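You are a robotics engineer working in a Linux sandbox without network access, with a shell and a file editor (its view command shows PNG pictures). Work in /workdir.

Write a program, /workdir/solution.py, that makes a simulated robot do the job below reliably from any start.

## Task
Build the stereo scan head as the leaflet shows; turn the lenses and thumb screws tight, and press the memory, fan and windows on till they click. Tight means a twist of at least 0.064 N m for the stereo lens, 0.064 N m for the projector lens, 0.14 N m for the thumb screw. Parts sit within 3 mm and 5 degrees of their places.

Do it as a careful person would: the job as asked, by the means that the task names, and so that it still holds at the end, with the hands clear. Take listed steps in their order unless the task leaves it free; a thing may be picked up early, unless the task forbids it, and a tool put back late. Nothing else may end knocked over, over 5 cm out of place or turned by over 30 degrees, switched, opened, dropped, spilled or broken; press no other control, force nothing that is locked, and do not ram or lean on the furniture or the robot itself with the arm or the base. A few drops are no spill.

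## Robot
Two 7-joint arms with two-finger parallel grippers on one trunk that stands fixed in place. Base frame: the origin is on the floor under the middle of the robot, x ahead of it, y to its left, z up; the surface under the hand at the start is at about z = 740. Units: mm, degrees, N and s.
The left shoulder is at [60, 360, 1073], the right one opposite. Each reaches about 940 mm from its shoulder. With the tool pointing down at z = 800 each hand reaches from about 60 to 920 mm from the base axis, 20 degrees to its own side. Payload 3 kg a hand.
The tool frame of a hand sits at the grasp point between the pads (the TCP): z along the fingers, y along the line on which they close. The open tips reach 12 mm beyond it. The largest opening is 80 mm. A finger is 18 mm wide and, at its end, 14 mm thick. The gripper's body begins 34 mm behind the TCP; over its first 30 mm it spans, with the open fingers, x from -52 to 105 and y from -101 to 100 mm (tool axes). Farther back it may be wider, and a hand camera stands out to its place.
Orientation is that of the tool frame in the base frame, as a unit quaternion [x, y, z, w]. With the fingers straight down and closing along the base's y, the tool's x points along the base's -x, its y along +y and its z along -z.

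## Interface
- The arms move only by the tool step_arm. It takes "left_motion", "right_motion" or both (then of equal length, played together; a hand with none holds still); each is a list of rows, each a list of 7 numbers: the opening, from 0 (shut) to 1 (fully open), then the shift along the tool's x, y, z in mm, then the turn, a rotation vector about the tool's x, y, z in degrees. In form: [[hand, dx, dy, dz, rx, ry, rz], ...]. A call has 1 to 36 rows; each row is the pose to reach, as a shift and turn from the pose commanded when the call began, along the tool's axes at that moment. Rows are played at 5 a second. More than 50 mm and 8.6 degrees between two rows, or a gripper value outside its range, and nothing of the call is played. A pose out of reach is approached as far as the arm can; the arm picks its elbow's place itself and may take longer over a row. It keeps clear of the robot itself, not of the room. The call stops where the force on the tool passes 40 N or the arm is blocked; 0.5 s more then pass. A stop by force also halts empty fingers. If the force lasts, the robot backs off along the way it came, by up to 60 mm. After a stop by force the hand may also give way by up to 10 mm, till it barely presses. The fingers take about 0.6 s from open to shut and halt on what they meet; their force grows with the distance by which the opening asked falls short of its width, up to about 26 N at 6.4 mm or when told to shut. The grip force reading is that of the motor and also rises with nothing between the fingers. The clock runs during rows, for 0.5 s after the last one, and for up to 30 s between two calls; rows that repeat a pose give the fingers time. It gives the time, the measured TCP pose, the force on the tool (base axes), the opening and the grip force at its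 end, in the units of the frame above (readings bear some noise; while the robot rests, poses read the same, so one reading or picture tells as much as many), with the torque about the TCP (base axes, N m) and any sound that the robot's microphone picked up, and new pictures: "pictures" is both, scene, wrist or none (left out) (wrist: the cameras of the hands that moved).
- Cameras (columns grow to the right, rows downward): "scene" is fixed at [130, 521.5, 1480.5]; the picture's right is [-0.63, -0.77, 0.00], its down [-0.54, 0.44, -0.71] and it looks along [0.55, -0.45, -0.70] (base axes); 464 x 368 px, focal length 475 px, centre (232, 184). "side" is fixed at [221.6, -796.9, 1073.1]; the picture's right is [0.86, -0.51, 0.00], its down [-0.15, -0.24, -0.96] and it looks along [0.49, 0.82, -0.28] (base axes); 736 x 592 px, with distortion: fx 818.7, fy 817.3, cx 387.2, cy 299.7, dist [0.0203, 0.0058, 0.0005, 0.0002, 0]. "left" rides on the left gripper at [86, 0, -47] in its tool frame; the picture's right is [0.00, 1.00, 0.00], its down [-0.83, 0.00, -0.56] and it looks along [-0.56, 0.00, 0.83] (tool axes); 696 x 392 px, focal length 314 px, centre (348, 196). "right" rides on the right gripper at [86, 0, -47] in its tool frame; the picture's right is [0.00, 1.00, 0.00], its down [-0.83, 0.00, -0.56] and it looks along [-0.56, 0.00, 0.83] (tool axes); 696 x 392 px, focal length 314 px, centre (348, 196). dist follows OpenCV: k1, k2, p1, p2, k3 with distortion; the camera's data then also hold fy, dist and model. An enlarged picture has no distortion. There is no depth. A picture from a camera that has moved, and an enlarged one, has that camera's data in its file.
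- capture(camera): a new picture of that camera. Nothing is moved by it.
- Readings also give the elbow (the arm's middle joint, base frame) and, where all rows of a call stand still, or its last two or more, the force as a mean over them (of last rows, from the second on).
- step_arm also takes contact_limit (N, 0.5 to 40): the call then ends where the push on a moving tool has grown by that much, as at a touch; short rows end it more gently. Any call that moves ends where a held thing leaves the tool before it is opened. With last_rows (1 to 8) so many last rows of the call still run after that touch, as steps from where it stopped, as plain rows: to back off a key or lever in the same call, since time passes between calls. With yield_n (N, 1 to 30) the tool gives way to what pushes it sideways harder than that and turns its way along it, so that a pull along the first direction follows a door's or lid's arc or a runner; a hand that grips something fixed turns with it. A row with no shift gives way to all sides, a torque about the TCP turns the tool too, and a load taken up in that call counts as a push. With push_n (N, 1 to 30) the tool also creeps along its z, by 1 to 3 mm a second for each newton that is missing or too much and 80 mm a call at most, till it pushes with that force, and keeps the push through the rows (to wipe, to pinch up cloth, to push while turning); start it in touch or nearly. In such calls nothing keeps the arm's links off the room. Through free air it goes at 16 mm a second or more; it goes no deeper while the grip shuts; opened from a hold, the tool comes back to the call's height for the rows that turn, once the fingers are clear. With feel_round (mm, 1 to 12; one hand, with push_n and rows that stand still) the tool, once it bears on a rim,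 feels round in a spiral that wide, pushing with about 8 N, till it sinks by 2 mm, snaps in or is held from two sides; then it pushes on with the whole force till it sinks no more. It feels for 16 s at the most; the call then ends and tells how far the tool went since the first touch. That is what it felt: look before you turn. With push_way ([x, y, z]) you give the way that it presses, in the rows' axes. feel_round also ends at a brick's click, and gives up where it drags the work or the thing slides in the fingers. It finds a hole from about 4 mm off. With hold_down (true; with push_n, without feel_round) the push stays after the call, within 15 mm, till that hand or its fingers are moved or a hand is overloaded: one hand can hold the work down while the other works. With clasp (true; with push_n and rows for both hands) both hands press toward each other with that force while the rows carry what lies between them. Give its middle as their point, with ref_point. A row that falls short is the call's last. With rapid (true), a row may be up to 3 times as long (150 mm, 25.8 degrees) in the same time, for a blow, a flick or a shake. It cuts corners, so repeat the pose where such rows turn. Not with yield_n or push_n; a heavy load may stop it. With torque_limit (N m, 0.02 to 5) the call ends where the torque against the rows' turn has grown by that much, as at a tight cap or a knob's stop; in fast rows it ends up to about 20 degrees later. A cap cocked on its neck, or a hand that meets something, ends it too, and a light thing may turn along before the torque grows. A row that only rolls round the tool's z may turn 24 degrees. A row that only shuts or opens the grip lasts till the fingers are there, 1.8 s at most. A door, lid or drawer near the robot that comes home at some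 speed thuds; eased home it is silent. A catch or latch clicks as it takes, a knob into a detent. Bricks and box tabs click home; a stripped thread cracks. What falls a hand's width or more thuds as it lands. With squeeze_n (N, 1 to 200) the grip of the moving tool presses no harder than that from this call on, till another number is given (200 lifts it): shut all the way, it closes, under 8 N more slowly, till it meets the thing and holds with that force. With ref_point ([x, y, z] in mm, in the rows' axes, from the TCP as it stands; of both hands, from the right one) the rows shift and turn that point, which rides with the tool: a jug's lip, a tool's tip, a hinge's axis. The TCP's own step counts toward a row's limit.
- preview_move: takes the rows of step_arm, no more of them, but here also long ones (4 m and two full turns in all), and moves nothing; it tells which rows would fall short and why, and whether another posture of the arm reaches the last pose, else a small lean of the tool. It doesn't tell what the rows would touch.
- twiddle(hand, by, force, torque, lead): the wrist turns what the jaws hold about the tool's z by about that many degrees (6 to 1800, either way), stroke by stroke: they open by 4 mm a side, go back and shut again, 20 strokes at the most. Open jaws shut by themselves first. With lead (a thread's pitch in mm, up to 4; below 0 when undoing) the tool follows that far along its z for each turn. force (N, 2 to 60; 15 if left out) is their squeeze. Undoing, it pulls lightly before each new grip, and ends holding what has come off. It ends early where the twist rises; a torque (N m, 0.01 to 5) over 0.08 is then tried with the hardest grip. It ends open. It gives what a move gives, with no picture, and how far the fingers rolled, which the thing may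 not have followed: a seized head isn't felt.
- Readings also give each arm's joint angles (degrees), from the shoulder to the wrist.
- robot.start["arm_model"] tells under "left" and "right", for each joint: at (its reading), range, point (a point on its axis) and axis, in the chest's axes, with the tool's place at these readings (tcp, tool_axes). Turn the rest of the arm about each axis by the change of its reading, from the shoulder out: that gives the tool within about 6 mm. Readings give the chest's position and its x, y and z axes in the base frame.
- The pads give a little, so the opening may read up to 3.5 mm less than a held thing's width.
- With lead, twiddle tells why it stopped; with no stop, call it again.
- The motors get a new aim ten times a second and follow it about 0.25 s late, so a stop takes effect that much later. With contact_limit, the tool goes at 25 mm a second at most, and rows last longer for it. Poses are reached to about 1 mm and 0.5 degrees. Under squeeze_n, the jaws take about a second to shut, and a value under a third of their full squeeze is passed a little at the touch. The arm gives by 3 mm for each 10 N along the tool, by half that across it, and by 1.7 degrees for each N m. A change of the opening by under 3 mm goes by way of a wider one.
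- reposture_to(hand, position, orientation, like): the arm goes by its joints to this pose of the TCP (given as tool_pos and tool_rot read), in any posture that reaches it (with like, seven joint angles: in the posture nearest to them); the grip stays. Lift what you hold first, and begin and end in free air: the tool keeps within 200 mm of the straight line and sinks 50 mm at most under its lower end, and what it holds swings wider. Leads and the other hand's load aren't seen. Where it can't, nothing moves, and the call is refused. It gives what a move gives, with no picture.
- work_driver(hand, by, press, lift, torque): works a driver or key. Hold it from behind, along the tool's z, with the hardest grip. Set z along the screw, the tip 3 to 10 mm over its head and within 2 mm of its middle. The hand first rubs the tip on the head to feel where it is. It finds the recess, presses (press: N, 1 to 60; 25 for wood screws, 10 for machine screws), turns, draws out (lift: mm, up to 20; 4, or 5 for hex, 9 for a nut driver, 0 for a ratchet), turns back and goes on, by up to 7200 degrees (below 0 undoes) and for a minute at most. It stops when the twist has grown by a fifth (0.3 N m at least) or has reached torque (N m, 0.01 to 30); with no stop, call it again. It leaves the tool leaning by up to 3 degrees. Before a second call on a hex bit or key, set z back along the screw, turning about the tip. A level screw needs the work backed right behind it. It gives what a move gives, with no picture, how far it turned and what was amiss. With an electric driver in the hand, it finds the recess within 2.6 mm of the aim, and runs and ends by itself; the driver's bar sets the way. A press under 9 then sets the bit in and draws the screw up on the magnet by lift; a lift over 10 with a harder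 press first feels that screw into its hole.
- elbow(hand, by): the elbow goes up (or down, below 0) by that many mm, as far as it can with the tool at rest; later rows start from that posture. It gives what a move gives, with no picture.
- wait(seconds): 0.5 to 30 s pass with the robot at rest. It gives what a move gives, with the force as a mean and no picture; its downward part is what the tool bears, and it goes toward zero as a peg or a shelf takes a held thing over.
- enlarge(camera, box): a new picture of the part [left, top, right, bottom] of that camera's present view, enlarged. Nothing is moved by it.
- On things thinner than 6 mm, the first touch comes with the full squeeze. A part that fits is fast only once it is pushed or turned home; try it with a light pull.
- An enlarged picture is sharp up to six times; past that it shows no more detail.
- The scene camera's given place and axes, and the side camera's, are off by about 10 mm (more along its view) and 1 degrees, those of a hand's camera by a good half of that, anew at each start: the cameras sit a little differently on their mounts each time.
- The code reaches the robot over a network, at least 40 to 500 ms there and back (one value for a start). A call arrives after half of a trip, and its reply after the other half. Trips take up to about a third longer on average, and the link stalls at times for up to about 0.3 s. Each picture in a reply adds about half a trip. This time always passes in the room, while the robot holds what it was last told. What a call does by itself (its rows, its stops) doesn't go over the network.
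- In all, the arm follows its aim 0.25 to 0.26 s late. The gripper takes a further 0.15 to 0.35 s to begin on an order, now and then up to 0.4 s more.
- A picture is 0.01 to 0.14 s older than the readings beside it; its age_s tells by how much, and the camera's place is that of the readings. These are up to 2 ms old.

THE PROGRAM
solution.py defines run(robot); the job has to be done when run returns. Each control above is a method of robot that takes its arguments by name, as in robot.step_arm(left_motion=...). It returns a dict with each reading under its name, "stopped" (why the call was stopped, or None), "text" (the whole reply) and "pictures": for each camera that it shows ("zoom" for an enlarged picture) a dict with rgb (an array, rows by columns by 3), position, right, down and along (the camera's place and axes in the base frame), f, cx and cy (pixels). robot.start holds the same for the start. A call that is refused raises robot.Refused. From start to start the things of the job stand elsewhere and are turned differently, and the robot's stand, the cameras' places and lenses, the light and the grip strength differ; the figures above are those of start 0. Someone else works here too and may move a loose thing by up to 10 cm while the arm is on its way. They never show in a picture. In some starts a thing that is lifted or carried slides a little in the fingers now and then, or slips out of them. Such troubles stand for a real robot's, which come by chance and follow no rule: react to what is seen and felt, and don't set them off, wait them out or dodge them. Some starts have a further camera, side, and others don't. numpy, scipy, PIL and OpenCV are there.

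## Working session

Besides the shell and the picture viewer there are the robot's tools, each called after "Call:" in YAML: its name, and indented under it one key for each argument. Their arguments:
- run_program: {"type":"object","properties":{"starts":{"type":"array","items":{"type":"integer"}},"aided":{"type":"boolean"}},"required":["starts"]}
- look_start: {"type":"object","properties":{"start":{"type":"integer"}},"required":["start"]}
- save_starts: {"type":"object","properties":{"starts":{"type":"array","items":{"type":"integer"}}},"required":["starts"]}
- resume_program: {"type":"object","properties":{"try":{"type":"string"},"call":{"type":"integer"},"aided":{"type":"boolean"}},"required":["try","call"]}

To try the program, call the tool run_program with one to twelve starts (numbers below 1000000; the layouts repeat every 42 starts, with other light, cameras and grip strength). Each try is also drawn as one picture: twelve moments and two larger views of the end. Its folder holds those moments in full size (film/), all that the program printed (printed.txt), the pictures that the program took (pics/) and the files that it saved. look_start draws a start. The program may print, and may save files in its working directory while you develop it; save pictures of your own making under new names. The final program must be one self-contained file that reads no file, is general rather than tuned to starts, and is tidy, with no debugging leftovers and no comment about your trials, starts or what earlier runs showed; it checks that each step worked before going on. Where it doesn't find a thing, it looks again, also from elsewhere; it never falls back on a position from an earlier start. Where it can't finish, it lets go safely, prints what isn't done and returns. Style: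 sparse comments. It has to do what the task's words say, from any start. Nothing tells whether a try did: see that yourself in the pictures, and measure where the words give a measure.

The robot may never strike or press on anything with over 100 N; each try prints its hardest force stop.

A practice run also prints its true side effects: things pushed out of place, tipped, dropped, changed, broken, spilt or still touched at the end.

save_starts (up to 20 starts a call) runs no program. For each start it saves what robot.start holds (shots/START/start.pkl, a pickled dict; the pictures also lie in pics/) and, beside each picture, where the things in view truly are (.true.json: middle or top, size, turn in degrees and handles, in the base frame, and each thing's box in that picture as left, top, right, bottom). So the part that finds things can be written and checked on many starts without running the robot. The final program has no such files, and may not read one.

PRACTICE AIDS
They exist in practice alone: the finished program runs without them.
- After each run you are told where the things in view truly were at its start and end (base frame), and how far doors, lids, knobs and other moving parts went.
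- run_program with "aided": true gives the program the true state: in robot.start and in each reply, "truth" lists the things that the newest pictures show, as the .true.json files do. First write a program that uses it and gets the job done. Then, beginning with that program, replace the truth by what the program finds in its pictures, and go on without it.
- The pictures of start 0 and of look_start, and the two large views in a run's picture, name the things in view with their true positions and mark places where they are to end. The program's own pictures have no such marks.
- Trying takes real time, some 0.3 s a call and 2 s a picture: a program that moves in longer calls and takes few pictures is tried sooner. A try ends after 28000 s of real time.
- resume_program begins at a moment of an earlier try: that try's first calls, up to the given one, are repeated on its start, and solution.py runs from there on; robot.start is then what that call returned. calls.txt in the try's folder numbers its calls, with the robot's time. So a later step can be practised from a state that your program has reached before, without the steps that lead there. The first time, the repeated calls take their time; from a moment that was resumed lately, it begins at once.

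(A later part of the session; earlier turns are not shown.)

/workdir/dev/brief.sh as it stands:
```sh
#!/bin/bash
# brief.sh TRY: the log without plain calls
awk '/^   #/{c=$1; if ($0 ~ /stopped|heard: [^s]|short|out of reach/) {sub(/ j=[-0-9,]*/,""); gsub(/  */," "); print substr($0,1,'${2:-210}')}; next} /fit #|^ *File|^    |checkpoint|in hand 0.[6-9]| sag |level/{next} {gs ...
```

Call:
run_program:
  starts: [116,117,158,159,176,138,140,170,121,122,123,124]

```text
start 116: the program ran to its end; ended at 1880 s after 647 calls; force stops 0; side effects: none; picture: runs/045_start116/film.png
truly, at the start (base frame, mm): scanner chassis middle [670.0, 21.0, 782.0], turned -87.0 degrees; processor board middle [778.0, 187.0, 746.0], turned -91.0 degrees; copper heat sink middle [560.0, 240.0, 750.0], turned -91.0 degrees; camera module middle [602.0, -263.0, 756.0], turned -107.0 degrees; camera module middle [526.0, -282.0, 756.0], turned -96.0 degrees; pattern projector middle [580.0, -393.0, 755.0], turned -63.0 degrees; stripe slide middle [657.0, -426.0, 748.0], turned -64.0 degrees; texture camera middle [656.0, -221.0, 768.0], turned -79.0 degrees; drying cartridge middle [808.0, -363.0, 755.0], turned -76.0 degrees; scanner cover middle [830.0, -85.0, 776.0], turned -83.0 degrees; cooling fan middle [568.0, 295.0, 746.0], turned -53.0 degrees; memory module middle [929.0, 267.0, 770.0], turned -51.0 degrees; stereo lens middle [526.0, -173.0, 757.0], turned -125.0 degrees; stereo lens middle [682.0, -344.0, 757.0], turned -100.0 degrees; projector lens middle [709.0, -230.0, 757.0], turned -104.0 degrees; thumb screw middle [881.0, 326.0, 758.0], turned -51.0 degrees
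truly, at the end (base frame, mm): scanner chassis middle [670.0, 20.0, 782.0], turned -87.0 degrees; processor board middle [667.0, 82.0, 771.0], turned -87.0 degrees; copper heat sink middle [667.0, 95.0, 779.0], turned -87.0 degrees; camera module middle [664.0, 145.0, 772.0], turned -87.0 degrees; camera module middle [676.0, -105.0, 772.0], turned -87.0 degrees; pattern projector middle [671.0, 2.0, 771.0], turned -87.0 degrees; stripe slide middle [671.0, 2.0, 787.0], turned -85.0 degrees; texture camera middle [673.0, -38.0, 784.0], turned -87.0 degrees; drying cartridge middle [674.0, -69.0, 771.0], turned -44.0 degrees; scanner cover middle [670.0, 20.0, 792.0], turned -87.0 degrees; cooling fan middle [667.0, 95.0, 791.0], turned -87.0 degrees; memory module middle [668.0, 60.0, 779.0], turned -88.0 degrees; stereo lens middle [664.0, 145.0, 801.0], turned -105.0 degrees; stereo lens middle [676.0, -105.0, 801.0], turned -67.0 degrees; projector lens middle [671.0, 2.0, 797.0], turned -9.0 degrees; thumb screw middle [662.0, 190.0, 829.0], turned -124.0 degrees

start 117: the program ran to its end; ended at 1842 s after 656 calls; force stops 0; side effects: none; picture: runs/045_start117/film.png
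truly, at the start (base frame, mm): scanner chassis middle [705.0, 10.0, 782.0], turned -96.0 degrees; processor board middle [682.0, 287.0, 746.0], turned -64.0 degrees; copper heat sink middle [588.0, 235.0, 750.0], turned -88.0 degrees; camera module middle [581.0, -139.0, 756.0], turned -118.0 degrees; camera module middle [568.0, -230.0, 756.0], turned -70.0 degrees; pattern projector middle [525.0, -309.0, 755.0], turned -74.0 degrees; stripe slide middle [594.0, -365.0, 748.0], turned -108.0 degrees; texture camera middle [745.0, -331.0, 768.0], turned -76.0 degrees; drying cartridge middle [715.0, -287.0, 755.0], turned -78.0 degrees; scanner cover middle [846.0, 4.0, 776.0], turned -79.0 degrees; cooling fan middle [536.0, 269.0, 746.0], turned -114.0 degrees; memory module middle [848.0, 257.0, 770.0], turned -118.0 degrees; stereo lens middle [653.0, -259.0, 757.0], turned -65.0 degrees; stereo lens middle [719.0, -242.0, 757.0], turned -105.0 degrees; projector lens middle [768.0, -224.0, 757.0], turned -87.0 degrees; thumb screw middle [884.0, 324.0, 758.0], turned -118.0 degrees
truly, at the end (base frame, mm): scanner chassis middle [705.0, 10.0, 782.0], turned -96.0 degrees; processor board middle [712.0, 72.0, 771.0], turned -96.0 degrees; copper heat sink middle [713.0, 85.0, 779.0], turned -96.0 degrees; camera module middle [718.0, 134.0, 772.0], turned -95.0 degrees; camera module middle [692.0, -114.0, 772.0], turned -96.0 degrees; pattern projector middle [704.0, -8.0, 771.0], turned -96.0 degrees; stripe slide middle [704.0, -7.0, 787.0], turned -95.0 degrees; texture camera middle [699.0, -48.0, 784.0], turned -96.0 degrees; drying cartridge middle [696.0, -78.0, 771.0], turned -85.0 degrees; scanner cover middle [705.0, 10.0, 792.0], turned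 -96.0 degrees; cooling fan middle [713.0, 85.0, 791.0], turned -96.0 degrees; memory module middle [709.0, 50.0, 778.0], turned -96.0 degrees; stereo lens middle [692.0, -114.0, 801.0], turned -56.0 degrees; stereo lens middle [718.0, 134.0, 801.0], turned -95.0 degrees; projector lens middle [704.0, -8.0, 797.0], turned -33.0 degrees; thumb screw middle [687.0, -159.0, 829.0], turned 133.0 degrees

start 158: the program ran to its end; ended at 1958 s after 724 calls; force stops 0; side effects: none; picture: runs/045_start158/film.png
truly, at the start (base frame, mm): scanner chassis middle [670.0, 21.0, 782.0], turned -87.0 degrees; processor board middle [778.0, 187.0, 746.0], turned -91.0 degrees; copper heat sink middle [560.0, 240.0, 750.0], turned -91.0 degrees; camera module middle [602.0, -263.0, 756.0], turned -107.0 degrees; camera module middle [526.0, -282.0, 756.0], turned -96.0 degrees; pattern projector middle [580.0, -393.0, 755.0], turned -63.0 degrees; stripe slide middle [657.0, -426.0, 748.0], turned -64.0 degrees; texture camera middle [656.0, -221.0, 768.0], turned -79.0 degrees; drying cartridge middle [808.0, -363.0, 755.0], turned -76.0 degrees; scanner cover middle [830.0, -85.0, 776.0], turned -83.0 degrees; cooling fan middle [568.0, 295.0, 746.0], turned -53.0 degrees; memory module middle [929.0, 267.0, 770.0], turned -51.0 degrees; stereo lens middle [526.0, -173.0, 757.0], turned -125.0 degrees; stereo lens middle [682.0, -344.0, 757.0], turned -100.0 degrees; projector lens middle [709.0, -230.0, 757.0], turned -104.0 degrees; thumb screw middle [881.0, 326.0, 758.0], turned -51.0 degrees
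truly, at the end (base frame, mm): scanner chassis middle [669.0, 22.0, 782.0], turned -87.0 degrees; processor board middle [666.0, 83.0, 771.0], turned -87.0 degrees; copper heat sink middle [665.0, 97.0, 779.0], turned -88.0 degrees; camera module middle [664.0, 146.0, 772.0], turned -87.0 degrees; camera module middle [675.0, -103.0, 772.0], turned -87.0 degrees; pattern projector middle [670.0, 3.0, 771.0], turned -88.0 degrees; stripe slide middle [670.0, 3.0, 787.0], turned -88.0 degrees; texture camera middle [672.0, -36.0, 784.0], turned -87.0 degrees; drying cartridge middle [673.0, -68.0, 771.0], turned -45.0 degrees; scanner cover middle [669.0, 21.0, 792.0], turned -87.0 degrees; cooling fan middle [665.0, 97.0, 791.0], turned -88.0 degrees; memory module middle [667.0, 61.0, 779.0], turned -87.0 degrees; stereo lens middle [664.0, 146.0, 801.0], turned -106.0 degrees; stereo lens middle [675.0, -103.0, 801.0], turned -68.0 degrees; projector lens middle [670.0, 3.0, 797.0], turned -12.0 degrees; thumb screw middle [662.0, 192.0, 829.0], turned -116.0 degrees

start 159: the program ran to its end; ended at 2047 s after 690 calls; force stops 0; side effects: none; picture: runs/045_start159/film.png
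truly, at the start (base frame, mm): scanner chassis middle [705.0, 10.0, 782.0], turned -96.0 degrees; processor board middle [682.0, 287.0, 746.0], turned -64.0 degrees; copper heat sink middle [588.0, 235.0, 750.0], turned -88.0 degrees; camera module middle [581.0, -139.0, 756.0], turned -118.0 degrees; camera module middle [568.0, -230.0, 756.0], turned -70.0 degrees; pattern projector middle [525.0, -309.0, 755.0], turned -74.0 degrees; stripe slide middle [594.0, -365.0, 748.0], turned -108.0 degrees; texture camera middle [745.0, -331.0, 768.0], turned -76.0 degrees; drying cartridge middle [715.0, -287.0, 755.0], turned -78.0 degrees; scanner cover middle [846.0, 4.0, 776.0], turned -79.0 degrees; cooling fan middle [536.0, 269.0, 746.0], turned -114.0 degrees; memory module middle [848.0, 257.0, 770.0], turned -118.0 degrees; stereo lens middle [653.0, -259.0, 757.0], turned -65.0 degrees; stereo lens middle [719.0, -242.0, 757.0], turned -105.0 degrees; projector lens middle [768.0, -224.0, 757.0], turned -87.0 degrees; thumb screw middle [884.0, 324.0, 758.0], turned -118.0 degrees
truly, at the end (base frame, mm): scanner chassis middle [704.0, 9.0, 782.0], turned -96.0 degrees; processor board middle [710.0, 71.0, 771.0], turned -96.0 degrees; copper heat sink middle [711.0, 84.0, 779.0], turned -96.0 degrees; camera module middle [717.0, 134.0, 772.0], turned -95.0 degrees; camera module middle [691.0, -115.0, 772.0], turned -96.0 degrees; pattern projector middle [702.0, -8.0, 771.0], turned -96.0 degrees; stripe slide middle [702.0, -9.0, 787.0], turned -96.0 degrees; texture camera middle [698.0, -48.0, 784.0], turned -96.0 degrees; drying cartridge middle [695.0, -79.0, 771.0], turned -84.0 degrees; scanner cover middle [704.0, 10.0, 792.0], turned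 -96.0 degrees; cooling fan middle [711.0, 84.0, 791.0], turned -96.0 degrees; memory module middle [708.0, 49.0, 779.0], turned -96.0 degrees; stereo lens middle [691.0, -115.0, 801.0], turned -57.0 degrees; stereo lens middle [717.0, 134.0, 801.0], turned -96.0 degrees; projector lens middle [702.0, -8.0, 797.0], turned -19.0 degrees; thumb screw middle [686.0, -160.0, 829.0], turned 141.0 degrees

start 176: the program ran to its end; ended at 1855 s after 654 calls; force stops 0; side effects: none; picture: runs/045_start176/film.png
truly, at the start (base frame, mm): scanner chassis middle [674.0, 17.0, 782.0], turned -105.0 degrees; processor board middle [689.0, 299.0, 746.0], turned -108.0 degrees; copper heat sink middle [548.0, 235.0, 750.0], turned -116.0 degrees; camera module middle [689.0, -211.0, 756.0], turned -95.0 degrees; camera module middle [584.0, -315.0, 756.0], turned -94.0 degrees; pattern projector middle [603.0, -419.0, 755.0], turned -106.0 degrees; stripe slide middle [670.0, -424.0, 748.0], turned -106.0 degrees; texture camera middle [785.0, -288.0, 768.0], turned -106.0 degrees; drying cartridge middle [800.0, -366.0, 755.0], turned -100.0 degrees; scanner cover middle [860.0, 42.0, 776.0], turned -83.0 degrees; cooling fan middle [525.0, 337.0, 746.0], turned -84.0 degrees; memory module middle [871.0, 282.0, 770.0], turned -69.0 degrees; stereo lens middle [666.0, -265.0, 757.0], turned -109.0 degrees; stereo lens middle [669.0, -345.0, 757.0], turned -100.0 degrees; projector lens middle [750.0, -219.0, 757.0], turned -108.0 degrees; thumb screw middle [844.0, 353.0, 758.0], turned -69.0 degrees
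truly, at the end (base frame, mm): scanner chassis middle [675.0, 16.0, 782.0], turned -105.0 degrees; processor board middle [691.0, 76.0, 771.0], turned -105.0 degrees; copper heat sink middle [695.0, 89.0, 779.0], turned -105.0 degrees; camera module middle [708.0, 137.0, 772.0], turned -104.0 degrees; camera module middle [642.0, -104.0, 772.0], turned -105.0 degrees; pattern projector middle [670.0, -1.0, 771.0], turned -105.0 degrees; stripe slide middle [671.0, -1.0, 787.0], turned -105.0 degrees; texture camera middle [659.0, -39.0, 784.0], turned -105.0 degrees; drying cartridge middle [652.0, -69.0, 771.0], turned -85.0 degrees; scanner cover middle [675.0, 16.0, 792.0], turned -105.0 degrees; cooling fan middle [695.0, 89.0, 791.0], turned -105.0 degrees; memory module middle [686.0, 55.0, 779.0], turned -106.0 degrees; stereo lens middle [708.0, 137.0, 801.0], turned -77.0 degrees; stereo lens middle [642.0, -104.0, 801.0], turned -69.0 degrees; projector lens middle [670.0, -1.0, 797.0], turned -107.0 degrees; thumb screw middle [719.0, 180.0, 829.0], turned -114.0 degrees
Looking again, because the processor board is not where it was.

start 138: the program ran to its end; ended at 2242 s after 786 calls; force stops 0; side effects: none; picture: runs/045_start138/film.png
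truly, at the start (base frame, mm): scanner chassis middle [674.0, -13.0, 782.0], turned -76.0 degrees; processor board middle [692.0, 285.0, 746.0], turned -80.0 degrees; copper heat sink middle [547.0, 146.0, 750.0], turned -69.0 degrees; camera module middle [524.0, -183.0, 756.0], turned -100.0 degrees; camera module middle [534.0, -285.0, 756.0], turned -70.0 degrees; pattern projector middle [589.0, -423.0, 755.0], turned -116.0 degrees; stripe slide middle [543.0, -342.0, 748.0], turned -56.0 degrees; texture camera middle [591.0, -247.0, 768.0], turned -53.0 degrees; drying cartridge middle [833.0, -303.0, 755.0], turned -112.0 degrees; scanner cover middle [833.0, 9.0, 776.0], turned -93.0 degrees; cooling fan middle [530.0, 218.0, 746.0], turned -71.0 degrees; memory module middle [817.0, 255.0, 770.0], turned -102.0 degrees; stereo lens middle [640.0, -264.0, 757.0], turned -82.0 degrees; stereo lens middle [672.0, -318.0, 757.0], turned -81.0 degrees; projector lens middle [732.0, -266.0, 757.0], turned -107.0 degrees; thumb screw middle [833.0, 329.0, 758.0], turned -102.0 degrees
truly, at the end (base frame, mm): scanner chassis middle [674.0, -14.0, 782.0], turned -76.0 degrees; processor board middle [659.0, 47.0, 771.0], turned -76.0 degrees; copper heat sink middle [656.0, 60.0, 779.0], turned -76.0 degrees; camera module middle [644.0, 107.0, 772.0], turned -75.0 degrees; camera module middle [705.0, -135.0, 772.0], turned -76.0 degrees; pattern projector middle [679.0, -31.0, 771.0], turned -76.0 degrees; stripe slide middle [679.0, -31.0, 787.0], turned -76.0 degrees; texture camera middle [688.0, -70.0, 784.0], turned -76.0 degrees; drying cartridge middle [695.0, -100.0, 771.0], turned -84.0 degrees; scanner cover middle [673.0, -14.0, 792.0],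 turned -76.0 degrees; cooling fan middle [656.0, 60.0, 791.0], turned -76.0 degrees; memory module middle [664.0, 25.0, 779.0], turned -76.0 degrees; stereo lens middle [644.0, 107.0, 801.0], turned -22.0 degrees; stereo lens middle [705.0, -135.0, 801.0], turned -83.0 degrees; projector lens middle [679.0, -31.0, 797.0], turned -93.0 degrees; thumb screw middle [633.0, 151.0, 829.0], turned -144.0 degrees
Looking again, because the processor board is not where it was.

start 140: the program ran to its end; ended at 2155 s after 694 calls; force stops 0; side effects: none; picture: runs/045_start140/film.png
truly, at the start (base frame, mm): scanner chassis middle [709.0, -21.0, 782.0], turned -89.0 degrees; processor board middle [582.0, 135.0, 746.0], turned -51.0 degrees; copper heat sink middle [603.0, 253.0, 750.0], turned -109.0 degrees; camera module middle [584.0, -207.0, 756.0], turned -90.0 degrees; camera module middle [674.0, -326.0, 756.0], turned -91.0 degrees; pattern projector middle [625.0, -397.0, 755.0], turned -97.0 degrees; stripe slide middle [570.0, -386.0, 748.0], turned -106.0 degrees; texture camera middle [819.0, -259.0, 768.0], turned -108.0 degrees; drying cartridge middle [739.0, -372.0, 755.0], turned -115.0 degrees; scanner cover middle [863.0, -10.0, 776.0], turned -94.0 degrees; cooling fan middle [571.0, 308.0, 746.0], turned -108.0 degrees; memory module middle [849.0, 276.0, 770.0], turned -65.0 degrees; stereo lens middle [525.0, -148.0, 757.0], turned -117.0 degrees; stereo lens middle [725.0, -252.0, 757.0], turned -92.0 degrees; projector lens middle [617.0, -126.0, 757.0], turned -98.0 degrees; thumb screw middle [818.0, 345.0, 758.0], turned -65.0 degrees
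truly, at the end (base frame, mm): scanner chassis middle [709.0, -22.0, 782.0], turned -89.0 degrees; processor board middle [707.0, 41.0, 771.0], turned -89.0 degrees; copper heat sink middle [706.0, 54.0, 779.0], turned -89.0 degrees; camera module middle [706.0, 103.0, 772.0], turned -89.0 degrees; camera module middle [712.0, -146.0, 772.0], turned -88.0 degrees; pattern projector middle [709.0, -39.0, 771.0], turned -88.0 degrees; stripe slide middle [709.0, -40.0, 787.0], turned -88.0 degrees; texture camera middle [710.0, -80.0, 784.0], turned -89.0 degrees; drying cartridge middle [711.0, -110.0, 771.0], turned -83.0 degrees; scanner cover middle [708.0, -21.0, 792.0], turned -89.0 degrees; cooling fan middle [706.0, 54.0, 791.0], turned -89.0 degrees; memory module middle [707.0, 19.0, 779.0], turned -89.0 degrees; stereo lens middle [706.0, 103.0, 801.0], turned -100.0 degrees; stereo lens middle [712.0, -146.0, 801.0], turned -90.0 degrees; projector lens middle [709.0, -39.0, 797.0], turned -80.0 degrees; thumb screw middle [704.0, 148.0, 829.0], turned -104.0 degrees
Looking again, because the fan has left the fingers.
Looking again, because the fan has left the fingers.
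Looking again, because the pattern projector has left the fingers.

start 170: the program ran to its end; ended at 1903 s after 667 calls; force stops 0; side effects: none; picture: runs/045_start170/film.png
truly, at the start (base frame, mm): scanner chassis middle [694.0, -20.0, 782.0], turned -100.0 degrees; processor board middle [669.0, 277.0, 746.0], turned -74.0 degrees; copper heat sink middle [545.0, 195.0, 750.0], turned -72.0 degrees; camera module middle [518.0, -253.0, 756.0], turned -96.0 degrees; camera module middle [529.0, -342.0, 756.0], turned -69.0 degrees; pattern projector middle [615.0, -393.0, 755.0], turned -71.0 degrees; stripe slide middle [577.0, -301.0, 748.0], turned -106.0 degrees; texture camera middle [793.0, -340.0, 768.0], turned -116.0 degrees; drying cartridge middle [845.0, -297.0, 755.0], turned -99.0 degrees; scanner cover middle [858.0, 14.0, 776.0], turned -91.0 degrees; cooling fan middle [535.0, 280.0, 746.0], turned -102.0 degrees; memory module middle [842.0, 254.0, 770.0], turned -106.0 degrees; stereo lens middle [552.0, -192.0, 757.0], turned -99.0 degrees; stereo lens middle [659.0, -288.0, 757.0], turned -96.0 degrees; projector lens middle [782.0, -261.0, 757.0], turned -82.0 degrees; thumb screw middle [863.0, 327.0, 758.0], turned -106.0 degrees
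truly, at the end (base frame, mm): scanner chassis middle [694.0, -20.0, 782.0], turned -100.0 degrees; processor board middle [705.0, 41.0, 771.0], turned -100.0 degrees; copper heat sink middle [707.0, 54.0, 779.0], turned -100.0 degrees; camera module middle [716.0, 103.0, 772.0], turned -99.0 degrees; camera module middle [672.0, -143.0, 772.0], turned -100.0 degrees; pattern projector middle [691.0, -38.0, 771.0], turned -100.0 degrees; texture camera middle [684.0, -78.0, 784.0], turned -100.0 degrees; drying cartridge middle [678.0, -108.0, 771.0], turned -109.0 degrees; scanner cover middle [694.0, -20.0, 792.0], turned -100.0 degrees; cooling fan middle [707.0, 54.0, 791.0], turned -100.0 degrees; memory module middle [701.0, 19.0, 779.0], turned -101.0 degrees; stereo lens middle [716.0, 103.0, 801.0], turned -84.0 degrees; stereo lens middle [672.0, -143.0, 801.0], turned -89.0 degrees; projector lens middle [691.0, -38.0, 797.0], turned -62.0 degrees; thumb screw middle [664.0, -188.0, 829.0], turned -179.0 degrees; thumb screw middle [724.0, 147.0, 829.0], turned -133.0 degrees
Looking again, because the stereo lens is not where it was.

start 121: the program ran to its end; ended at 1407 s after 521 calls; force stops 0; side effects: none; picture: runs/045_start121/film.png
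truly, at the start (base frame, mm): scanner chassis middle [685.0, -24.0, 782.0], turned -91.0 degrees; processor board middle [671.0, 274.0, 746.0], turned -83.0 degrees; copper heat sink middle [547.0, 222.0, 750.0], turned -117.0 degrees; camera module middle [652.0, -272.0, 756.0], turned -114.0 degrees; camera module middle [539.0, -231.0, 756.0], turned -107.0 degrees; pattern projector middle [543.0, -408.0, 755.0], turned -72.0 degrees; stripe slide middle [560.0, -289.0, 748.0], turned -97.0 degrees; texture camera middle [643.0, -328.0, 768.0], turned -78.0 degrees; drying cartridge middle [713.0, -399.0, 755.0], turned -75.0 degrees; scanner cover middle [821.0, -51.0, 776.0], turned -81.0 degrees; cooling fan middle [610.0, 219.0, 746.0], turned -105.0 degrees; memory module middle [784.0, 191.0, 770.0], turned -90.0 degrees; stereo lens middle [580.0, -169.0, 757.0], turned -97.0 degrees; stereo lens middle [707.0, -270.0, 757.0], turned -102.0 degrees; projector lens middle [784.0, -277.0, 757.0], turned -75.0 degrees; thumb screw middle [784.0, 267.0, 758.0], turned -90.0 degrees
truly, at the end (base frame, mm): scanner chassis middle [685.0, -24.0, 782.0], turned -91.0 degrees; processor board middle [687.0, 38.0, 771.0], turned -91.0 degrees; copper heat sink middle [687.0, 51.0, 779.0], turned -91.0 degrees; camera module middle [682.0, -149.0, 772.0], turned -90.0 degrees; camera module middle [687.0, 101.0, 772.0], turned -90.0 degrees; pattern projector middle [685.0, -42.0, 771.0], turned -90.0 degrees; stripe slide middle [685.0, -42.0, 787.0], turned -90.0 degrees; texture camera middle [683.0, -82.0, 784.0], turned -91.0 degrees; drying cartridge middle [683.0, -112.0, 771.0], turned -31.0 degrees; scanner cover middle [859.0, -72.0, 769.0],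 turned -84.0 degrees; cooling fan middle [687.0, 51.0, 791.0], turned -91.0 degrees; memory module middle [686.0, 16.0, 778.0], turned -91.0 degrees; stereo lens middle [687.0, 101.0, 801.0], turned -50.0 degrees; stereo lens middle [682.0, -149.0, 801.0], turned -94.0 degrees; projector lens middle [685.0, -42.0, 797.0], turned -58.0 degrees; thumb screw middle [784.0, 267.0, 758.0], turned -90.0 degrees
Looking again, because the pattern projector has left the fingers.
Gripping anew, because the texture camera has slid in the fingers.
Looking again, because the cover has left the fingers.
14 Trouble('the cover is nowhere to be seen')

start 122: the program ran to its end; ended at 1832 s after 667 calls; force stops 0; side effects: none; picture: runs/045_start122/film.png
truly, at the start (base frame, mm): scanner chassis middle [691.0, -18.0, 782.0], turned -93.0 degrees; processor board middle [690.0, 234.0, 746.0], turned -98.0 degrees; copper heat sink middle [607.0, 156.0, 750.0], turned -112.0 degrees; camera module middle [531.0, -246.0, 756.0], turned -104.0 degrees; camera module middle [582.0, -184.0, 756.0], turned -115.0 degrees; pattern projector middle [721.0, -438.0, 755.0], turned -106.0 degrees; stripe slide middle [557.0, -333.0, 748.0], turned -76.0 degrees; texture camera middle [824.0, -306.0, 768.0], turned -93.0 degrees; drying cartridge middle [770.0, -368.0, 755.0], turned -111.0 degrees; scanner cover middle [801.0, -46.0, 776.0], turned -89.0 degrees; cooling fan middle [597.0, 234.0, 746.0], turned -57.0 degrees; memory module middle [891.0, 200.0, 770.0], turned -121.0 degrees; stereo lens middle [666.0, -264.0, 757.0], turned -105.0 degrees; stereo lens middle [675.0, -335.0, 757.0], turned -61.0 degrees; projector lens middle [778.0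, -285.0, 757.0], turned -110.0 degrees; thumb screw middle [930.0, 265.0, 758.0], turned -121.0 degrees
truly, at the end (base frame, mm): scanner chassis middle [690.0, -17.0, 782.0], turned -93.0 degrees; processor board middle [694.0, 44.0, 771.0], turned -93.0 degrees; copper heat sink middle [695.0, 57.0, 779.0], turned -93.0 degrees; camera module middle [683.0, -142.0, 772.0], turned -93.0 degrees; camera module middle [698.0, 107.0, 772.0], turned -94.0 degrees; pattern projector middle [690.0, -35.0, 771.0], turned -93.0 degrees; stripe slide middle [690.0, -36.0, 787.0], turned -92.0 degrees; texture camera middle [687.0, -75.0, 784.0], turned -94.0 degrees; drying cartridge middle [685.0, -106.0, 771.0], turned -84.0 degrees; scanner cover middle [690.0, -17.0, 792.0], turned -93.0 degrees; cooling fan middle [695.0, 57.0, 791.0], turned -93.0 degrees; memory module middle [693.0, 22.0, 779.0], turned -93.0 degrees; stereo lens middle [698.0, 107.0, 801.0], turned -78.0 degrees; stereo lens middle [683.0, -142.0, 801.0], turned -34.0 degrees; projector lens middle [690.0, -35.0, 797.0], turned -141.0 degrees; thumb screw middle [681.0, -187.0, 829.0], turned 142.0 degrees

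start 123: the program ran to its end; ended at 1338 s after 694 calls; force stops 0; side effects: none; picture: runs/045_start123/film.png
truly, at the start (base frame, mm): scanner chassis middle [648.0, -13.0, 782.0], turned -85.0 degrees; processor board middle [762.0, 215.0, 746.0], turned -126.0 degrees; copper heat sink middle [555.0, 249.0, 750.0], turned -62.0 degrees; camera module middle [533.0, -182.0, 756.0], turned -85.0 degrees; camera module middle [581.0, -318.0, 756.0], turned -88.0 degrees; pattern projector middle [586.0, -390.0, 755.0], turned -75.0 degrees; stripe slide middle [669.0, -276.0, 748.0], turned -79.0 degrees; texture camera middle [730.0, -248.0, 768.0], turned -98.0 degrees; drying cartridge middle [858.0, -303.0, 755.0], turned -51.0 degrees; scanner cover middle [824.0, -34.0, 776.0], turned -95.0 degrees; cooling fan middle [558.0, 317.0, 746.0], turned -85.0 degrees; memory module middle [893.0, 274.0, 770.0], turned -64.0 degrees; stereo lens middle [742.0, -117.0, 757.0], turned -56.0 degrees; stereo lens middle [674.0, -339.0, 757.0], turned -92.0 degrees; projector lens middle [794.0, -276.0, 757.0], turned -104.0 degrees; thumb screw middle [860.0, 342.0, 758.0], turned -64.0 degrees
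truly, at the end (base frame, mm): scanner chassis middle [648.0, -13.0, 782.0], turned -85.0 degrees; processor board middle [642.0, 49.0, 771.0], turned -85.0 degrees; copper heat sink middle [640.0, 61.0, 779.0], turned -85.0 degrees; camera module middle [636.0, 112.0, 772.0], turned -84.0 degrees; camera module middle [658.0, -137.0, 775.0], turned -83.0 degrees; pattern projector middle [649.0, -31.0, 771.0], turned -84.0 degrees; stripe slide middle [652.0, -263.0, 748.0], turned -97.0 degrees; texture camera middle [730.0, -248.0, 768.0], turned -98.0 degrees; drying cartridge middle [858.0, -303.0, 755.0], turned -51.0 degrees; scanner cover middle [824.0, -34.0, 776.0], turned -95.0 degrees; cooling fan middle [640.0, 61.0, 791.0], turned -85.0 degrees; memory module middle [644.0, 27.0, 778.0], turned -85.0 degrees; stereo lens middle [742.0, -117.0, 757.0], turned -56.0 degrees; stereo lens middle [674.0, -339.0, 757.0], turned -92.0 degrees; projector lens middle [794.0, -276.0, 757.0], turned -104.0 degrees; thumb screw middle [860.0, 342.0, 758.0], turned -64.0 degrees
Gripping anew, because the projector has slid in the fingers.
Gripping anew, because the projector has slid in the fingers.
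Gripping anew, because the projector has slid in the fingers.
Gripping anew, because the right camera has slid in the fingers.
Gripping anew, because the right camera has slid in the fingers.
Gripping anew, because the right camera has slid in the fingers.
Gripping anew, because the right camera has slid in the fingers.
Gripping anew, because the right camera has slid in the fingers.
Gripping anew, because the right camera has slid in the fingers.
Gripping anew, because the right camera has slid in the fingers.
Gripping anew, because the slide has slid in the fingers.
Gripping anew, because the slide has slid in the fingers.
Gripping anew, because the slide has slid in the fingers.
Gripping anew, because the slide has slid in the fingers.
Gripping anew, because the slide has slid in the fingers.
Gripping anew, because the slide has slid in the fingers.
Gripping anew, because the slide has slid in the fingers.
Gripping anew, because the slide has slid in the fingers.
Gripping anew, because the slide has slid in the fingers.
Gripping anew, because the slide has slid in the fingers.
Gripping anew, because the slide has slid in the fingers.
Gripping anew, because the slide has slid in the fingers.
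Gripping anew, because the slide has slid in the fingers.
Gripping anew, because the slide has slid in the fingers.
Gripping anew, because the slide has slid in the fingers.
8 Trouble('the slide does not get into its place')

start 124: the program ran to its end; ended at 1956 s after 677 calls; force stops 0; side effects: none; picture: runs/045_start124/film.png
truly, at the start (base frame, mm): scanner chassis middle [658.0, -7.0, 782.0], turned -99.0 degrees; processor board middle [676.0, 280.0, 746.0], turned -93.0 degrees; copper heat sink middle [595.0, 267.0, 750.0], turned -100.0 degrees; camera module middle [533.0, -259.0, 756.0], turned -118.0 degrees; camera module middle [526.0, -326.0, 756.0], turned -63.0 degrees; pattern projector middle [599.0, -408.0, 755.0], turned -104.0 degrees; stripe slide middle [596.0, -291.0, 748.0], turned -51.0 degrees; texture camera middle [738.0, -338.0, 768.0], turned -100.0 degrees; drying cartridge middle [863.0, -389.0, 755.0], turned -74.0 degrees; scanner cover middle [831.0, 34.0, 776.0], turned -90.0 degrees; cooling fan middle [534.0, 249.0, 746.0], turned -115.0 degrees; memory module middle [823.0, 275.0, 770.0], turned -84.0 degrees; stereo lens middle [643.0, -237.0, 757.0], turned -110.0 degrees; stereo lens middle [784.0, -342.0, 757.0], turned -92.0 degrees; projector lens middle [824.0, -211.0, 757.0], turned -80.0 degrees; thumb screw middle [815.0, 350.0, 758.0], turned -84.0 degrees
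truly, at the end (base frame, mm): scanner chassis middle [658.0, -8.0, 782.0], turned -99.0 degrees; processor board middle [668.0, 53.0, 771.0], turned -99.0 degrees; copper heat sink middle [669.0, 66.0, 779.0], turned -99.0 degrees; camera module middle [677.0, 116.0, 772.0], turned -98.0 degrees; camera module middle [639.0, -131.0, 772.0], turned -99.0 degrees; pattern projector middle [655.0, -26.0, 771.0], turned -99.0 degrees; stripe slide middle [655.0, -25.0, 787.0], turned -97.0 degrees; texture camera middle [649.0, -65.0, 784.0], turned -99.0 degrees; drying cartridge middle [644.0, -95.0, 771.0], turned -113.0 degrees; scanner cover middle [658.0, -8.0, 792.0], turned -99.0 degrees; cooling fan middle [669.0, 66.0, 791.0], turned -99.0 degrees; memory module middle [664.0, 31.0, 779.0], turned -99.0 degrees; stereo lens middle [677.0, 116.0, 801.0], turned -86.0 degrees; stereo lens middle [639.0, -131.0, 801.0], turned -55.0 degrees; projector lens middle [655.0, -26.0, 797.0], turned -71.0 degrees; thumb screw middle [631.0, -176.0, 829.0], turned -154.0 degrees
```

```bash
cd /workdir; head -c 1500 <(grep -v '^   #' runs/045_start123/log.txt); echo; grep -v '^   #' runs/045_start123/log.txt | sed -n '/^projector \//,$p' | cut -c1-170 | head -120
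```

```text
   spot cover 0.72 [824.71 -34.01 740.  ]
chassis [644.78 -10.48 740.  ] -84.33
rack [893.45 273.64 740.  ] -64.11
memory module [893.45 273.64 758.  ] -64.11
thumb screw [877.73 306.02 746.2 ] -64.11
thumb screw [860.26 342.01 746.2 ] -64.11
processor board [762.64 214.99 740.  ] -126.44
heat sink [555.04 249.48 740.  ] -62.12
fan [557.76 316.79 740.  ] -85.12
red window [638.21 257.55 740.  ] -90.00
red window [674.63 326.6  740.  ] -90.00
green window [840.25 221.24 740.  ] -90.00
white window [813.7 414.1 740. ] -90.00
pattern projector [ 584.76 -393.19  740.  ] -75.16
camera module [ 529.41 -182.48  740.  ] -85.50
camera module [ 578.29 -321.16  740.  ] -94.71
texture camera [ 730.26 -249.29  740.  ] -98.76
drying cartridge [ 862.83 -302.14  740.  ] -90.00
stripe slide [ 667.69 -276.62  740.  ] -90.00
stereo lens [ 673.38 -340.81  740.  ] -90.00
stereo lens [ 739.61 -114.87  740.  ] -90.00
projector lens [ 796.08 -275.07  740.  ] -90.00
cover [824.71 -34.01 740.  ] -95.20
leaflet [933.38 -65.9  747.  ] -87.93
== checkpoint survey call 42
board / processor board final left 9.13 [-16.77   0.    17.35] (array([-16.09,  11.88,   0.  ]), 53.556440825514976) 7 33.60 None
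      fit #44 ['BOARD'] moved [0.09 0.12 0.  ] [-0.   -0.    0.06] support 0.86 1.00
      fit #49 ['BOARD'] moved [0.22 0.47 0.36] [ 0.08  0.03 -0.35] support 0.88 0.83
   in hand 0.88
      fit #52 ['BOARD'] moved [ 0.01 -0.01 -0.17] [0. 0. 0.] support 0.88 0.83
   sag 0.17 0.88
      fit #53 ['CHASSIS'] mov
projector / pattern projector final right 1.74 [ 0. -0. 25.] (array([-0.,  0.,  0.]), 104.8357825113493) 7 42 None
      fit #151 ['PROJECTOR'] moved [ 0.48 -0.19  0.  ] [ 0.   -0.    0.42] support 0.59 1.00
      fit #155 ['PROJECTOR'] moved [-0.97  0.24 -0.19] [ 1.54 -2.61 -0.31] support 0.45 0.82
   in hand 0.45
      fit #158 ['PROJECTOR'] moved [-0.01 -0.02 -0.16] [ 0. -0.  0.] support 0.43 0.83
   sag 0.16 0.43
REGRIP the projector has slid in the fingers
      fit #160 ['PROJECTOR'] moved [-0.01 -0.02 -0.16] [ 0. -0.  0.] support 0.39 0.83
   sag 0.16 0.39
projector / pattern projector final right 1.74 [ 0. -0. 25.] (array([0., 0., 0.]), 105.52665135729575) 7 42 None
      fit #167 ['PROJECTOR'] moved [0.72 0.18 0.  ] [ 0.   -0.    0.73] support 0.58 1.00
      fit #175 ['PROJECTOR'] moved [-1.29  0.2  -0.13] [ 0.87 -2.9  -0.  ] support 0.44 0.78
   in hand 0.44
      fit #178 ['PROJECTOR'] moved [-0.01 -0.01 -0.23] [ 0. -0.  0.] support 0.38 0.78
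   sag 0.23 0.38
REGRIP the projector has slid in the fingers
      fit #180 ['PROJECTOR'] moved [-0.   -0.   -0.07] [ 0.  0. -0.] support 0.36 0.78
   sag 0.07 0.36
projector / pattern projector final right 1.75 [ 0. -0. 25.] (array([0., 0., 0.]), 106.00797624446024) 7 42 None
      fit #187 ['PROJECTOR'] moved [-0.03  0.07  0.  ] [-0.    0.    0.24] support 0.55 1.00
projector / pattern projector final right 1.75 [ 0. -0. 25.] (array([0., 0., 0.]), 106.24470955171884) 7 42 None
      fit #189 ['PROJECTOR'] moved [ 0.61 -0.57  0.  ] [ 0.   -0.    0.28] support 0.58 1.00
      fit #198 ['PROJECTOR'] moved [-0.83  0.15 -0.54] [ 1.32 -3.11 -0.51] support 0.46 0.80
   in hand 0.46
      fit #201 ['PROJECTOR'] moved [ 0.01  0.01 -0.03] [-0. -0. -0.] support 0.45 0.80
   sag 0.03 0.45
REGRIP the projector has slid in the fingers
      fit #203 ['PROJECTOR'] moved [-0.    0.01  0.03] [-0.  0.  0.] support 0.40 0.80
   sag -0.03 0.40
projector / pattern projector final right 1.75 [ 0. -0. 25.] (array([0., 0., 0.]), 106.51218670561077) 7 42 None
      fit #210 ['PROJECTOR'] moved [ 0.74 -0.18  0.  ] [ 0.   -0.    0.51] support 0.59 1.00
projector / pattern projector final right 1.76 [ 0. -0. 25.] (array([-0., -0.,  0.]), 107.02460376891125) 7 42 None
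      fit #212 ['PROJECTOR'] moved [0.5  0.45 0.  ] [ 0.   -0.    0.04] support 0.60 1.00
      fit #215 ['PROJECTOR'] moved [-0.86 -0.14 -0.64] [ 0.79 -2.88 -0.28] support 0.50 0.79
   in hand 0.50
      fit #218 ['PROJECTOR'] moved [0.01 0.01 0.25] [-0.  0. -0.] support 0.47 0.79
   sag -0.25 0.47
      fit #219 ['CHASSIS'] moved [ 0.53  0.26 -0.  ] [ 0. -0.  0.] support 0.52 0.21
      fit #219 ['CHASSIS'] moved [ 0.54 -0.24 -0.  ] [-0.  0.  0.] support 0.61 0.21
   level [0.08 0.01 7.  ] [-0.25 -0.07 -0.02]
      fit #227 ['PROJECTOR'] moved [0.01 0.01 0.19] [-0. -0. -0.] support 0.48 0.79
   sag -0.19 0.48
   level [-0.36 -0.72  6.8 ] [-0.66 -0.13  0.14]
   level [-0.36 -0.72  6.8 ] [-0.66 -0.13  0.14]
      fit #231 ['PROJECTOR'] moved [0.01 0.   0.09] [-0. -0. -0.] support 0.45 0.79
   sag -0.09 0.45
      fit #232 ['CHASSIS'] moved [ 0.61  0.19 -0.  ] [-0.  0.  0.] support 0.53 0.22
      fit #232 ['CHASSIS'] moved [-0.38 -0.22 -0.  ] [-0.  0. -0.] support 0.61 0.22
      fit #232 ['CHASSIS'] moved [ 0.61 -0.03 -0.  ] [-0.   -0.    0.31] support 0.51 0.22
   wide sight 0.58 [0.61 0.19] 0.00
   level [-0.19  1.73  0.1 ] [ 0.24 -0.09 -0.35]
      fit #240 ['PROJECTOR'] moved [-0.44 -0.99  0.  ] [-0.   -0.   -0.02] support 0.56 0.86
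   left [-0.62  0.77] 0.37 0.56
== checkpoint projector call 240
left camera / camera module final left 1.03 [-0.  0. 25.] (array([0., 0., 0.]), -85.4989274082604) 7 30 None
      fit #243 ['CAMERA'] moved [ 0.31 -0.15 -0.  ] [-0.  -0.  -0.2] support 0.86 1.00
      fit #246 ['CAMERA'] moved [-0.   -0.62  0.01] [0.   0.15 0.55] support 0.90 0.75
   in hand 0.90
      fit #249 ['CAMERA'] moved [-0.   -0.06  0.11] [ 0. -0.  0.] support 0.85 0.72
   sag -0.11 0.85
      fit #250 ['CHASSIS'] moved [ 0.09  0.53 -0.  ] [ 0. -0.  0.] support 0.23 0.20
      fit #250 ['CHASSIS'] moved [0.04 0.19 0.  ] [-0.  0. -0.] support 0.56 0.19
   level [0.06 0.58 0.  ] [ 0.16 -0.01  0.05]
      fit #258 ['CAMERA'] moved [ 0.17 -1.06  0.  ] [ 0.   -0.   -0.44] support 0.87 0.65
   left [ 0.24 -0.45] 0.38 0.87
== checkpoint left camera call 258
      fit #263 ['CHASSIS'] moved [ 0.12 -0.22  0.  ] [0.   0.   0.08] support 0.33 0.72
      fit #270 ['CHASSIS'] moved [ 0.14 -0.1  -0.  ] [-0.   -0.   -0.11] support 0.40 1.00
      fit #270 ['CHASSIS'] moved [-0.15  1.03  0.  ] [ 0.   -0.   -0.01] support 0.26 0.96
relocate 0.40 [ 0.6  -1.84] -0.28
right camera / camera module final right 1.24 [ 0. -0. 25.] (array([-0.,  0.,  0.]), 85.28629329016336) 7 30 None
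      fit #272 ['CAMERA'] moved [-0.34  0.18  0.  ] [ 0.   -0.   -2.24] support 0.60 1.00
right camera / camera module final right 1.27 [ 0. -0. 25.] (array([-0., -0.,  0.]), 89.95952623688703) 7 30 None
      fit #274 ['CAMERA'] moved [-0.07 -0.5  -0.  ] [ 0.   -0.    4.14] support 0.57 1.00
      fit #285 ['CAMERA'] moved [-0.33 -0.27  0.04] [-0.32 -1.58 -0.  ] support 0.39 0.62
   in hand 0.39
      fit #288 ['CAMERA'] moved [0.   0.   0.17] [-0.  0.  0.] support 0.24 0.59
   sag -0.17 0.24
REGRIP the right camera has slid in the fingers
      fit #290 ['CAMERA'] moved [0.   0.   0.16] [-0.  0.  0.] support 0.29 0.62
   sag -0.16 0.29
right camera / camera module final right 1.30 [ 0. -0. 25.] (array([0., 0., 0.]), 94.13426360428346) 7 30 None
      fit #297 ['CAMERA'] moved [ 0.05 -0.25 -0.  ] [ 0.   -0.    4.78] support 0.62 1.00
      fit #300 ['CAMERA'] moved [-0.09 -0.18  0.49] [-0.33 -1.45  0.22] support 0.37 0.62
   in hand 0.37
      fit #303 ['CAMERA'] moved [ 0.01 -0.    0.2 ] [ 0. -0. -0.] support 0.23 0.57
   sag -0.20 0.23
REGRIP the right camera has slid in the fingers
      fit #305 ['CAMERA'] moved [0.01 0.   0.23] [-0.  0.  0.] support 0.29 0.62
   sag -0.23 0.29
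right camera / camera module final right 1.33 [ 0. -0. 25.] (array([0., 0., 0.]), 99.08363480064719) 7 30 None
      fit #312 ['CAMERA'] moved [-0.16 -0.16 -0.  ] [ 0.   -0.   -2.72] support 0.61 1.00
right camera / camera module final right 1.31 [ 0. -0. 25.] (array([-0., -0.,  0.]), 96.36423434972275) 7 30 None
      fit #314 ['CAMERA'] moved [ 0.16 -0.38 -0.  ] [ 0.   -0.   -1.73] support 0.62 1.00
      fit #321 ['CAMERA'] moved [-1.   -0.09  0.46] [-0.26 -0.8   0.49] support 0.38 0.61
   in hand 0.38
      fit #324 ['CAMERA'] moved [0.   0.01 0.17] [-0. -0. -0.] support 0.22 0.56
   sag -0.17 0.22
REGRIP the right camera has slid in the fingers
      fit #326 ['CAMERA'] moved [-0.    0.01 -0.16] [-0.  0.  0.] support 0.29 0.61
   sag 0.16 0.29
right camera / camera module final right 1.30 [ 0. -0. 25.] (array([0., 0., 0.]), 94.45815161823381) 7 30 None
      fit #333 ['CAMERA'] moved [-0.4  -0.72 -0.  ] [ 0.   -0.   -1.48] support 0.63 1.00
      fit #336 ['CAMERA'] moved [-3.03 -0.01 -0.29] [-0.01  2.88  0.56] support 0.30 0.61
   in hand 0.30
      fit #339 ['CAMERA'] moved [-0.01  0.01  0.22] [-0.  0.  0.] support 0.22 0.61
   sag -0.22 0.22
REGRIP the right camera has slid in the fingers
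      fit #341 ['CAMERA'] moved [-0.01  0.    0.15] [-0.  0.  0.] support 0.26 0.61
   sag -0.15 0.26
right camera / camera module final right 1.29 [ 0. -0. 25.] (array([0., 0., 0.]), 92.75503582911033) 7 30 None
      fit #348 ['CAMERA'] moved [-0.53 -0.44 -0.  ] [-0.   -0.    5.65] support 0.61 1.00
right camera / camera module final right 1.32 [ 0. -0. 25.] (array([-0.,  0.,  0.]), 98.40377879860974) 7 30 None
      fit #350 ['CAMERA'] moved [-0.09  0.52 -0.  ] [-0.   -0.   -5.48] support 0.60 1.00
right camera / camera module final right 1.29 [ 0. -0. 25.] (array([-0.,  0.,  0.]), 92.92773581832054) 7 30 None
      fit #352 ['CAMERA'] moved [-0.26 -0.04 -0.  ] [ 0.   -0.   -2.33] support 0.61 1.00
      fit #355 ['CAMERA'] moved [-2.19 -0.92 -1.46] [-1.25 -2.62 -0.9 ] support 0.38 0.65
   in hand 0.38
      fit #358 ['CAMERA'] moved [-0.   -0.02  0.05] [ 0. -0. -0.] support 0.32 0.60
   sag -0.05 0.32
```

```bash
cd /workdir && bash dev/brief.sh 045_start121 | sed -n '/cover \//,$p'; grep -B8 -A3 'LOST the cover' runs/045_start121/log.txt | cut -c1-260
```

```text
#425 cover / cover relay right 2.59 [ 0.86 -0.67 69.35] (([10.81, -4.32, 0. ]), 99.38719885589332) 8 59.20 None
#438 cover / cover final right 0.46 [ 0. -0. 71.] (([0., 0., 0.]), 94.0364136443068) 7 58 None
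 #448 step_arm r 13 t=1143 p=[754.9 -54.9 931.2] F=[-0.4 0.4 1.5] M=-0.010 g=21 w=0.0 stopped in row 8 (right hand): the held thing left the tool; the commanded pose is now the measured one
#448 LOST the cover has left the fingers
#455  sighting cover 0.28 0.93 [851.82 -72.37 740.58] 1.48 0.91
#455  picture s456 rejected
#461  sighting cover 0.31 0.91 [850.54 -72.05 742.98] 4.74 0.93
#461  picture s462 rejected
#467  sighting cover 0.38 0.84 [853.45 -70.99 739.48] 0.56 0.39
#467  picture s468 rejected
#474  sighting cover 0.23 0.95 [849.71 -72.64 747.77] 8.04 0.63
#474  picture s475 rejected
#480  sighting cover 0.29 0.97 [ 787.23 -131.69 799.18] 26.39 0.22
#480  picture s481 rejected
#487  spot cover 0.35 [852.42 -72.02 740. ]
#487  sighting cover 0.34 0.79 [851.83 -72.42 740.35] 0.94 0.57
#487  picture s488 rejected
#493  sighting cover 0.56 1.00 [801.88 -75.5 753.98] 1.23 0.04
#493  picture s494 rejected
#500  sighting cover 0.16 0.01 [755.49 -54.62 821.51] 0.06 0.12
#500  picture s501 rejected
#506  sighting cover 0.10 0.39 [769.59 -34.6 821.35] 38.20 0.03
#506  picture s507 rejected
#513  sighting cover 0.43 0.00 [782.82 22.32 782.02] 26.25 0.01
#513  picture s514 rejected
#520  sighting cover 0.36 0.20 [ 706.19 -106.55 826.11] 42.78 0.04
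#520  picture s521 rejected
#520 Traceback (most recent call last):
#520 <run_path>.Lost: the cover has left the fingers
#520 
#520 During handling of the above exception, another exception occurred:
#520 
#520 Traceback (most recent call last):
#520 <run_path>.Trouble: the cover is nowhere to be seen
#520 
   #442 step_arm r 4  t=1134 j=13,66,15,53,-16,63,-67 p=[790.9 -72.6 810.9] F=[-0.5  0.  -1.2] M=-0.020 g=0 w=72.1 
   #443 step_arm r 4  t=1136 j=13,66,15,54,-16,62,-66 p=[790.7 -71.8 811. ] F=[ 0.6 -1.   0. ] M=0.030 g=0 w=72.1 
   #444 step_arm r 4  t=1137 j=13,66,16,54,-16,62,-67 p=[791.8 -71.9 810.7] F=[ 1.3 -0.2 -0.3] M=0.020 g=0 w=72.1 
   #445 step_arm r 3  t=1139 j=13,66,16,54,-16,62,-67 p=[791.6 -71.9 810.7] F=[ 0.6 -0.4 -0.2] M=-0.050 g=27 w=57.9 
      fit #446 ['COVER'] moved [0.45 0.13 1.02] [-0.    0.11 -0.1 ] support 0.85 0.31
   in hand 0.85
   #447 step_arm r 7 {'contact_limit': 10} t=1141 j=13,64,16,54,-16,63,-67 p=[792.1 -71.9 835.5] F=[ 0.3  0.2 -2.5] M=-0.010 g=27 w=57.9 
   #448 step_arm r 13  t=1143 j=12,49,17,68,-14,66,-62 p=[754.9 -54.9 931.2] F=[-0.4  0.4  1.5] M=-0.010 g=21 w=0.0 stopped in row 8 (right hand): the held thing left the tool; the commanded pose is now the measured one
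LOST the cover has left the fingers
   #449 step_arm r 3  t=1145 j=12,49,17,68,-14,66,-62 p=[755.9 -55.9 930.5] F=[-0.1 -0.1 -0.3] M=0.000 g=0 w=9.8 
   #450 step_arm r 7  t=1147 j=12,47,18,65,-14,70,-63 p=[755.8 -55.9 970.8] F=[-0.2  0.  -0.1] M=0.010 g=0 w=9.8 
== checkpoint seek call 450
```

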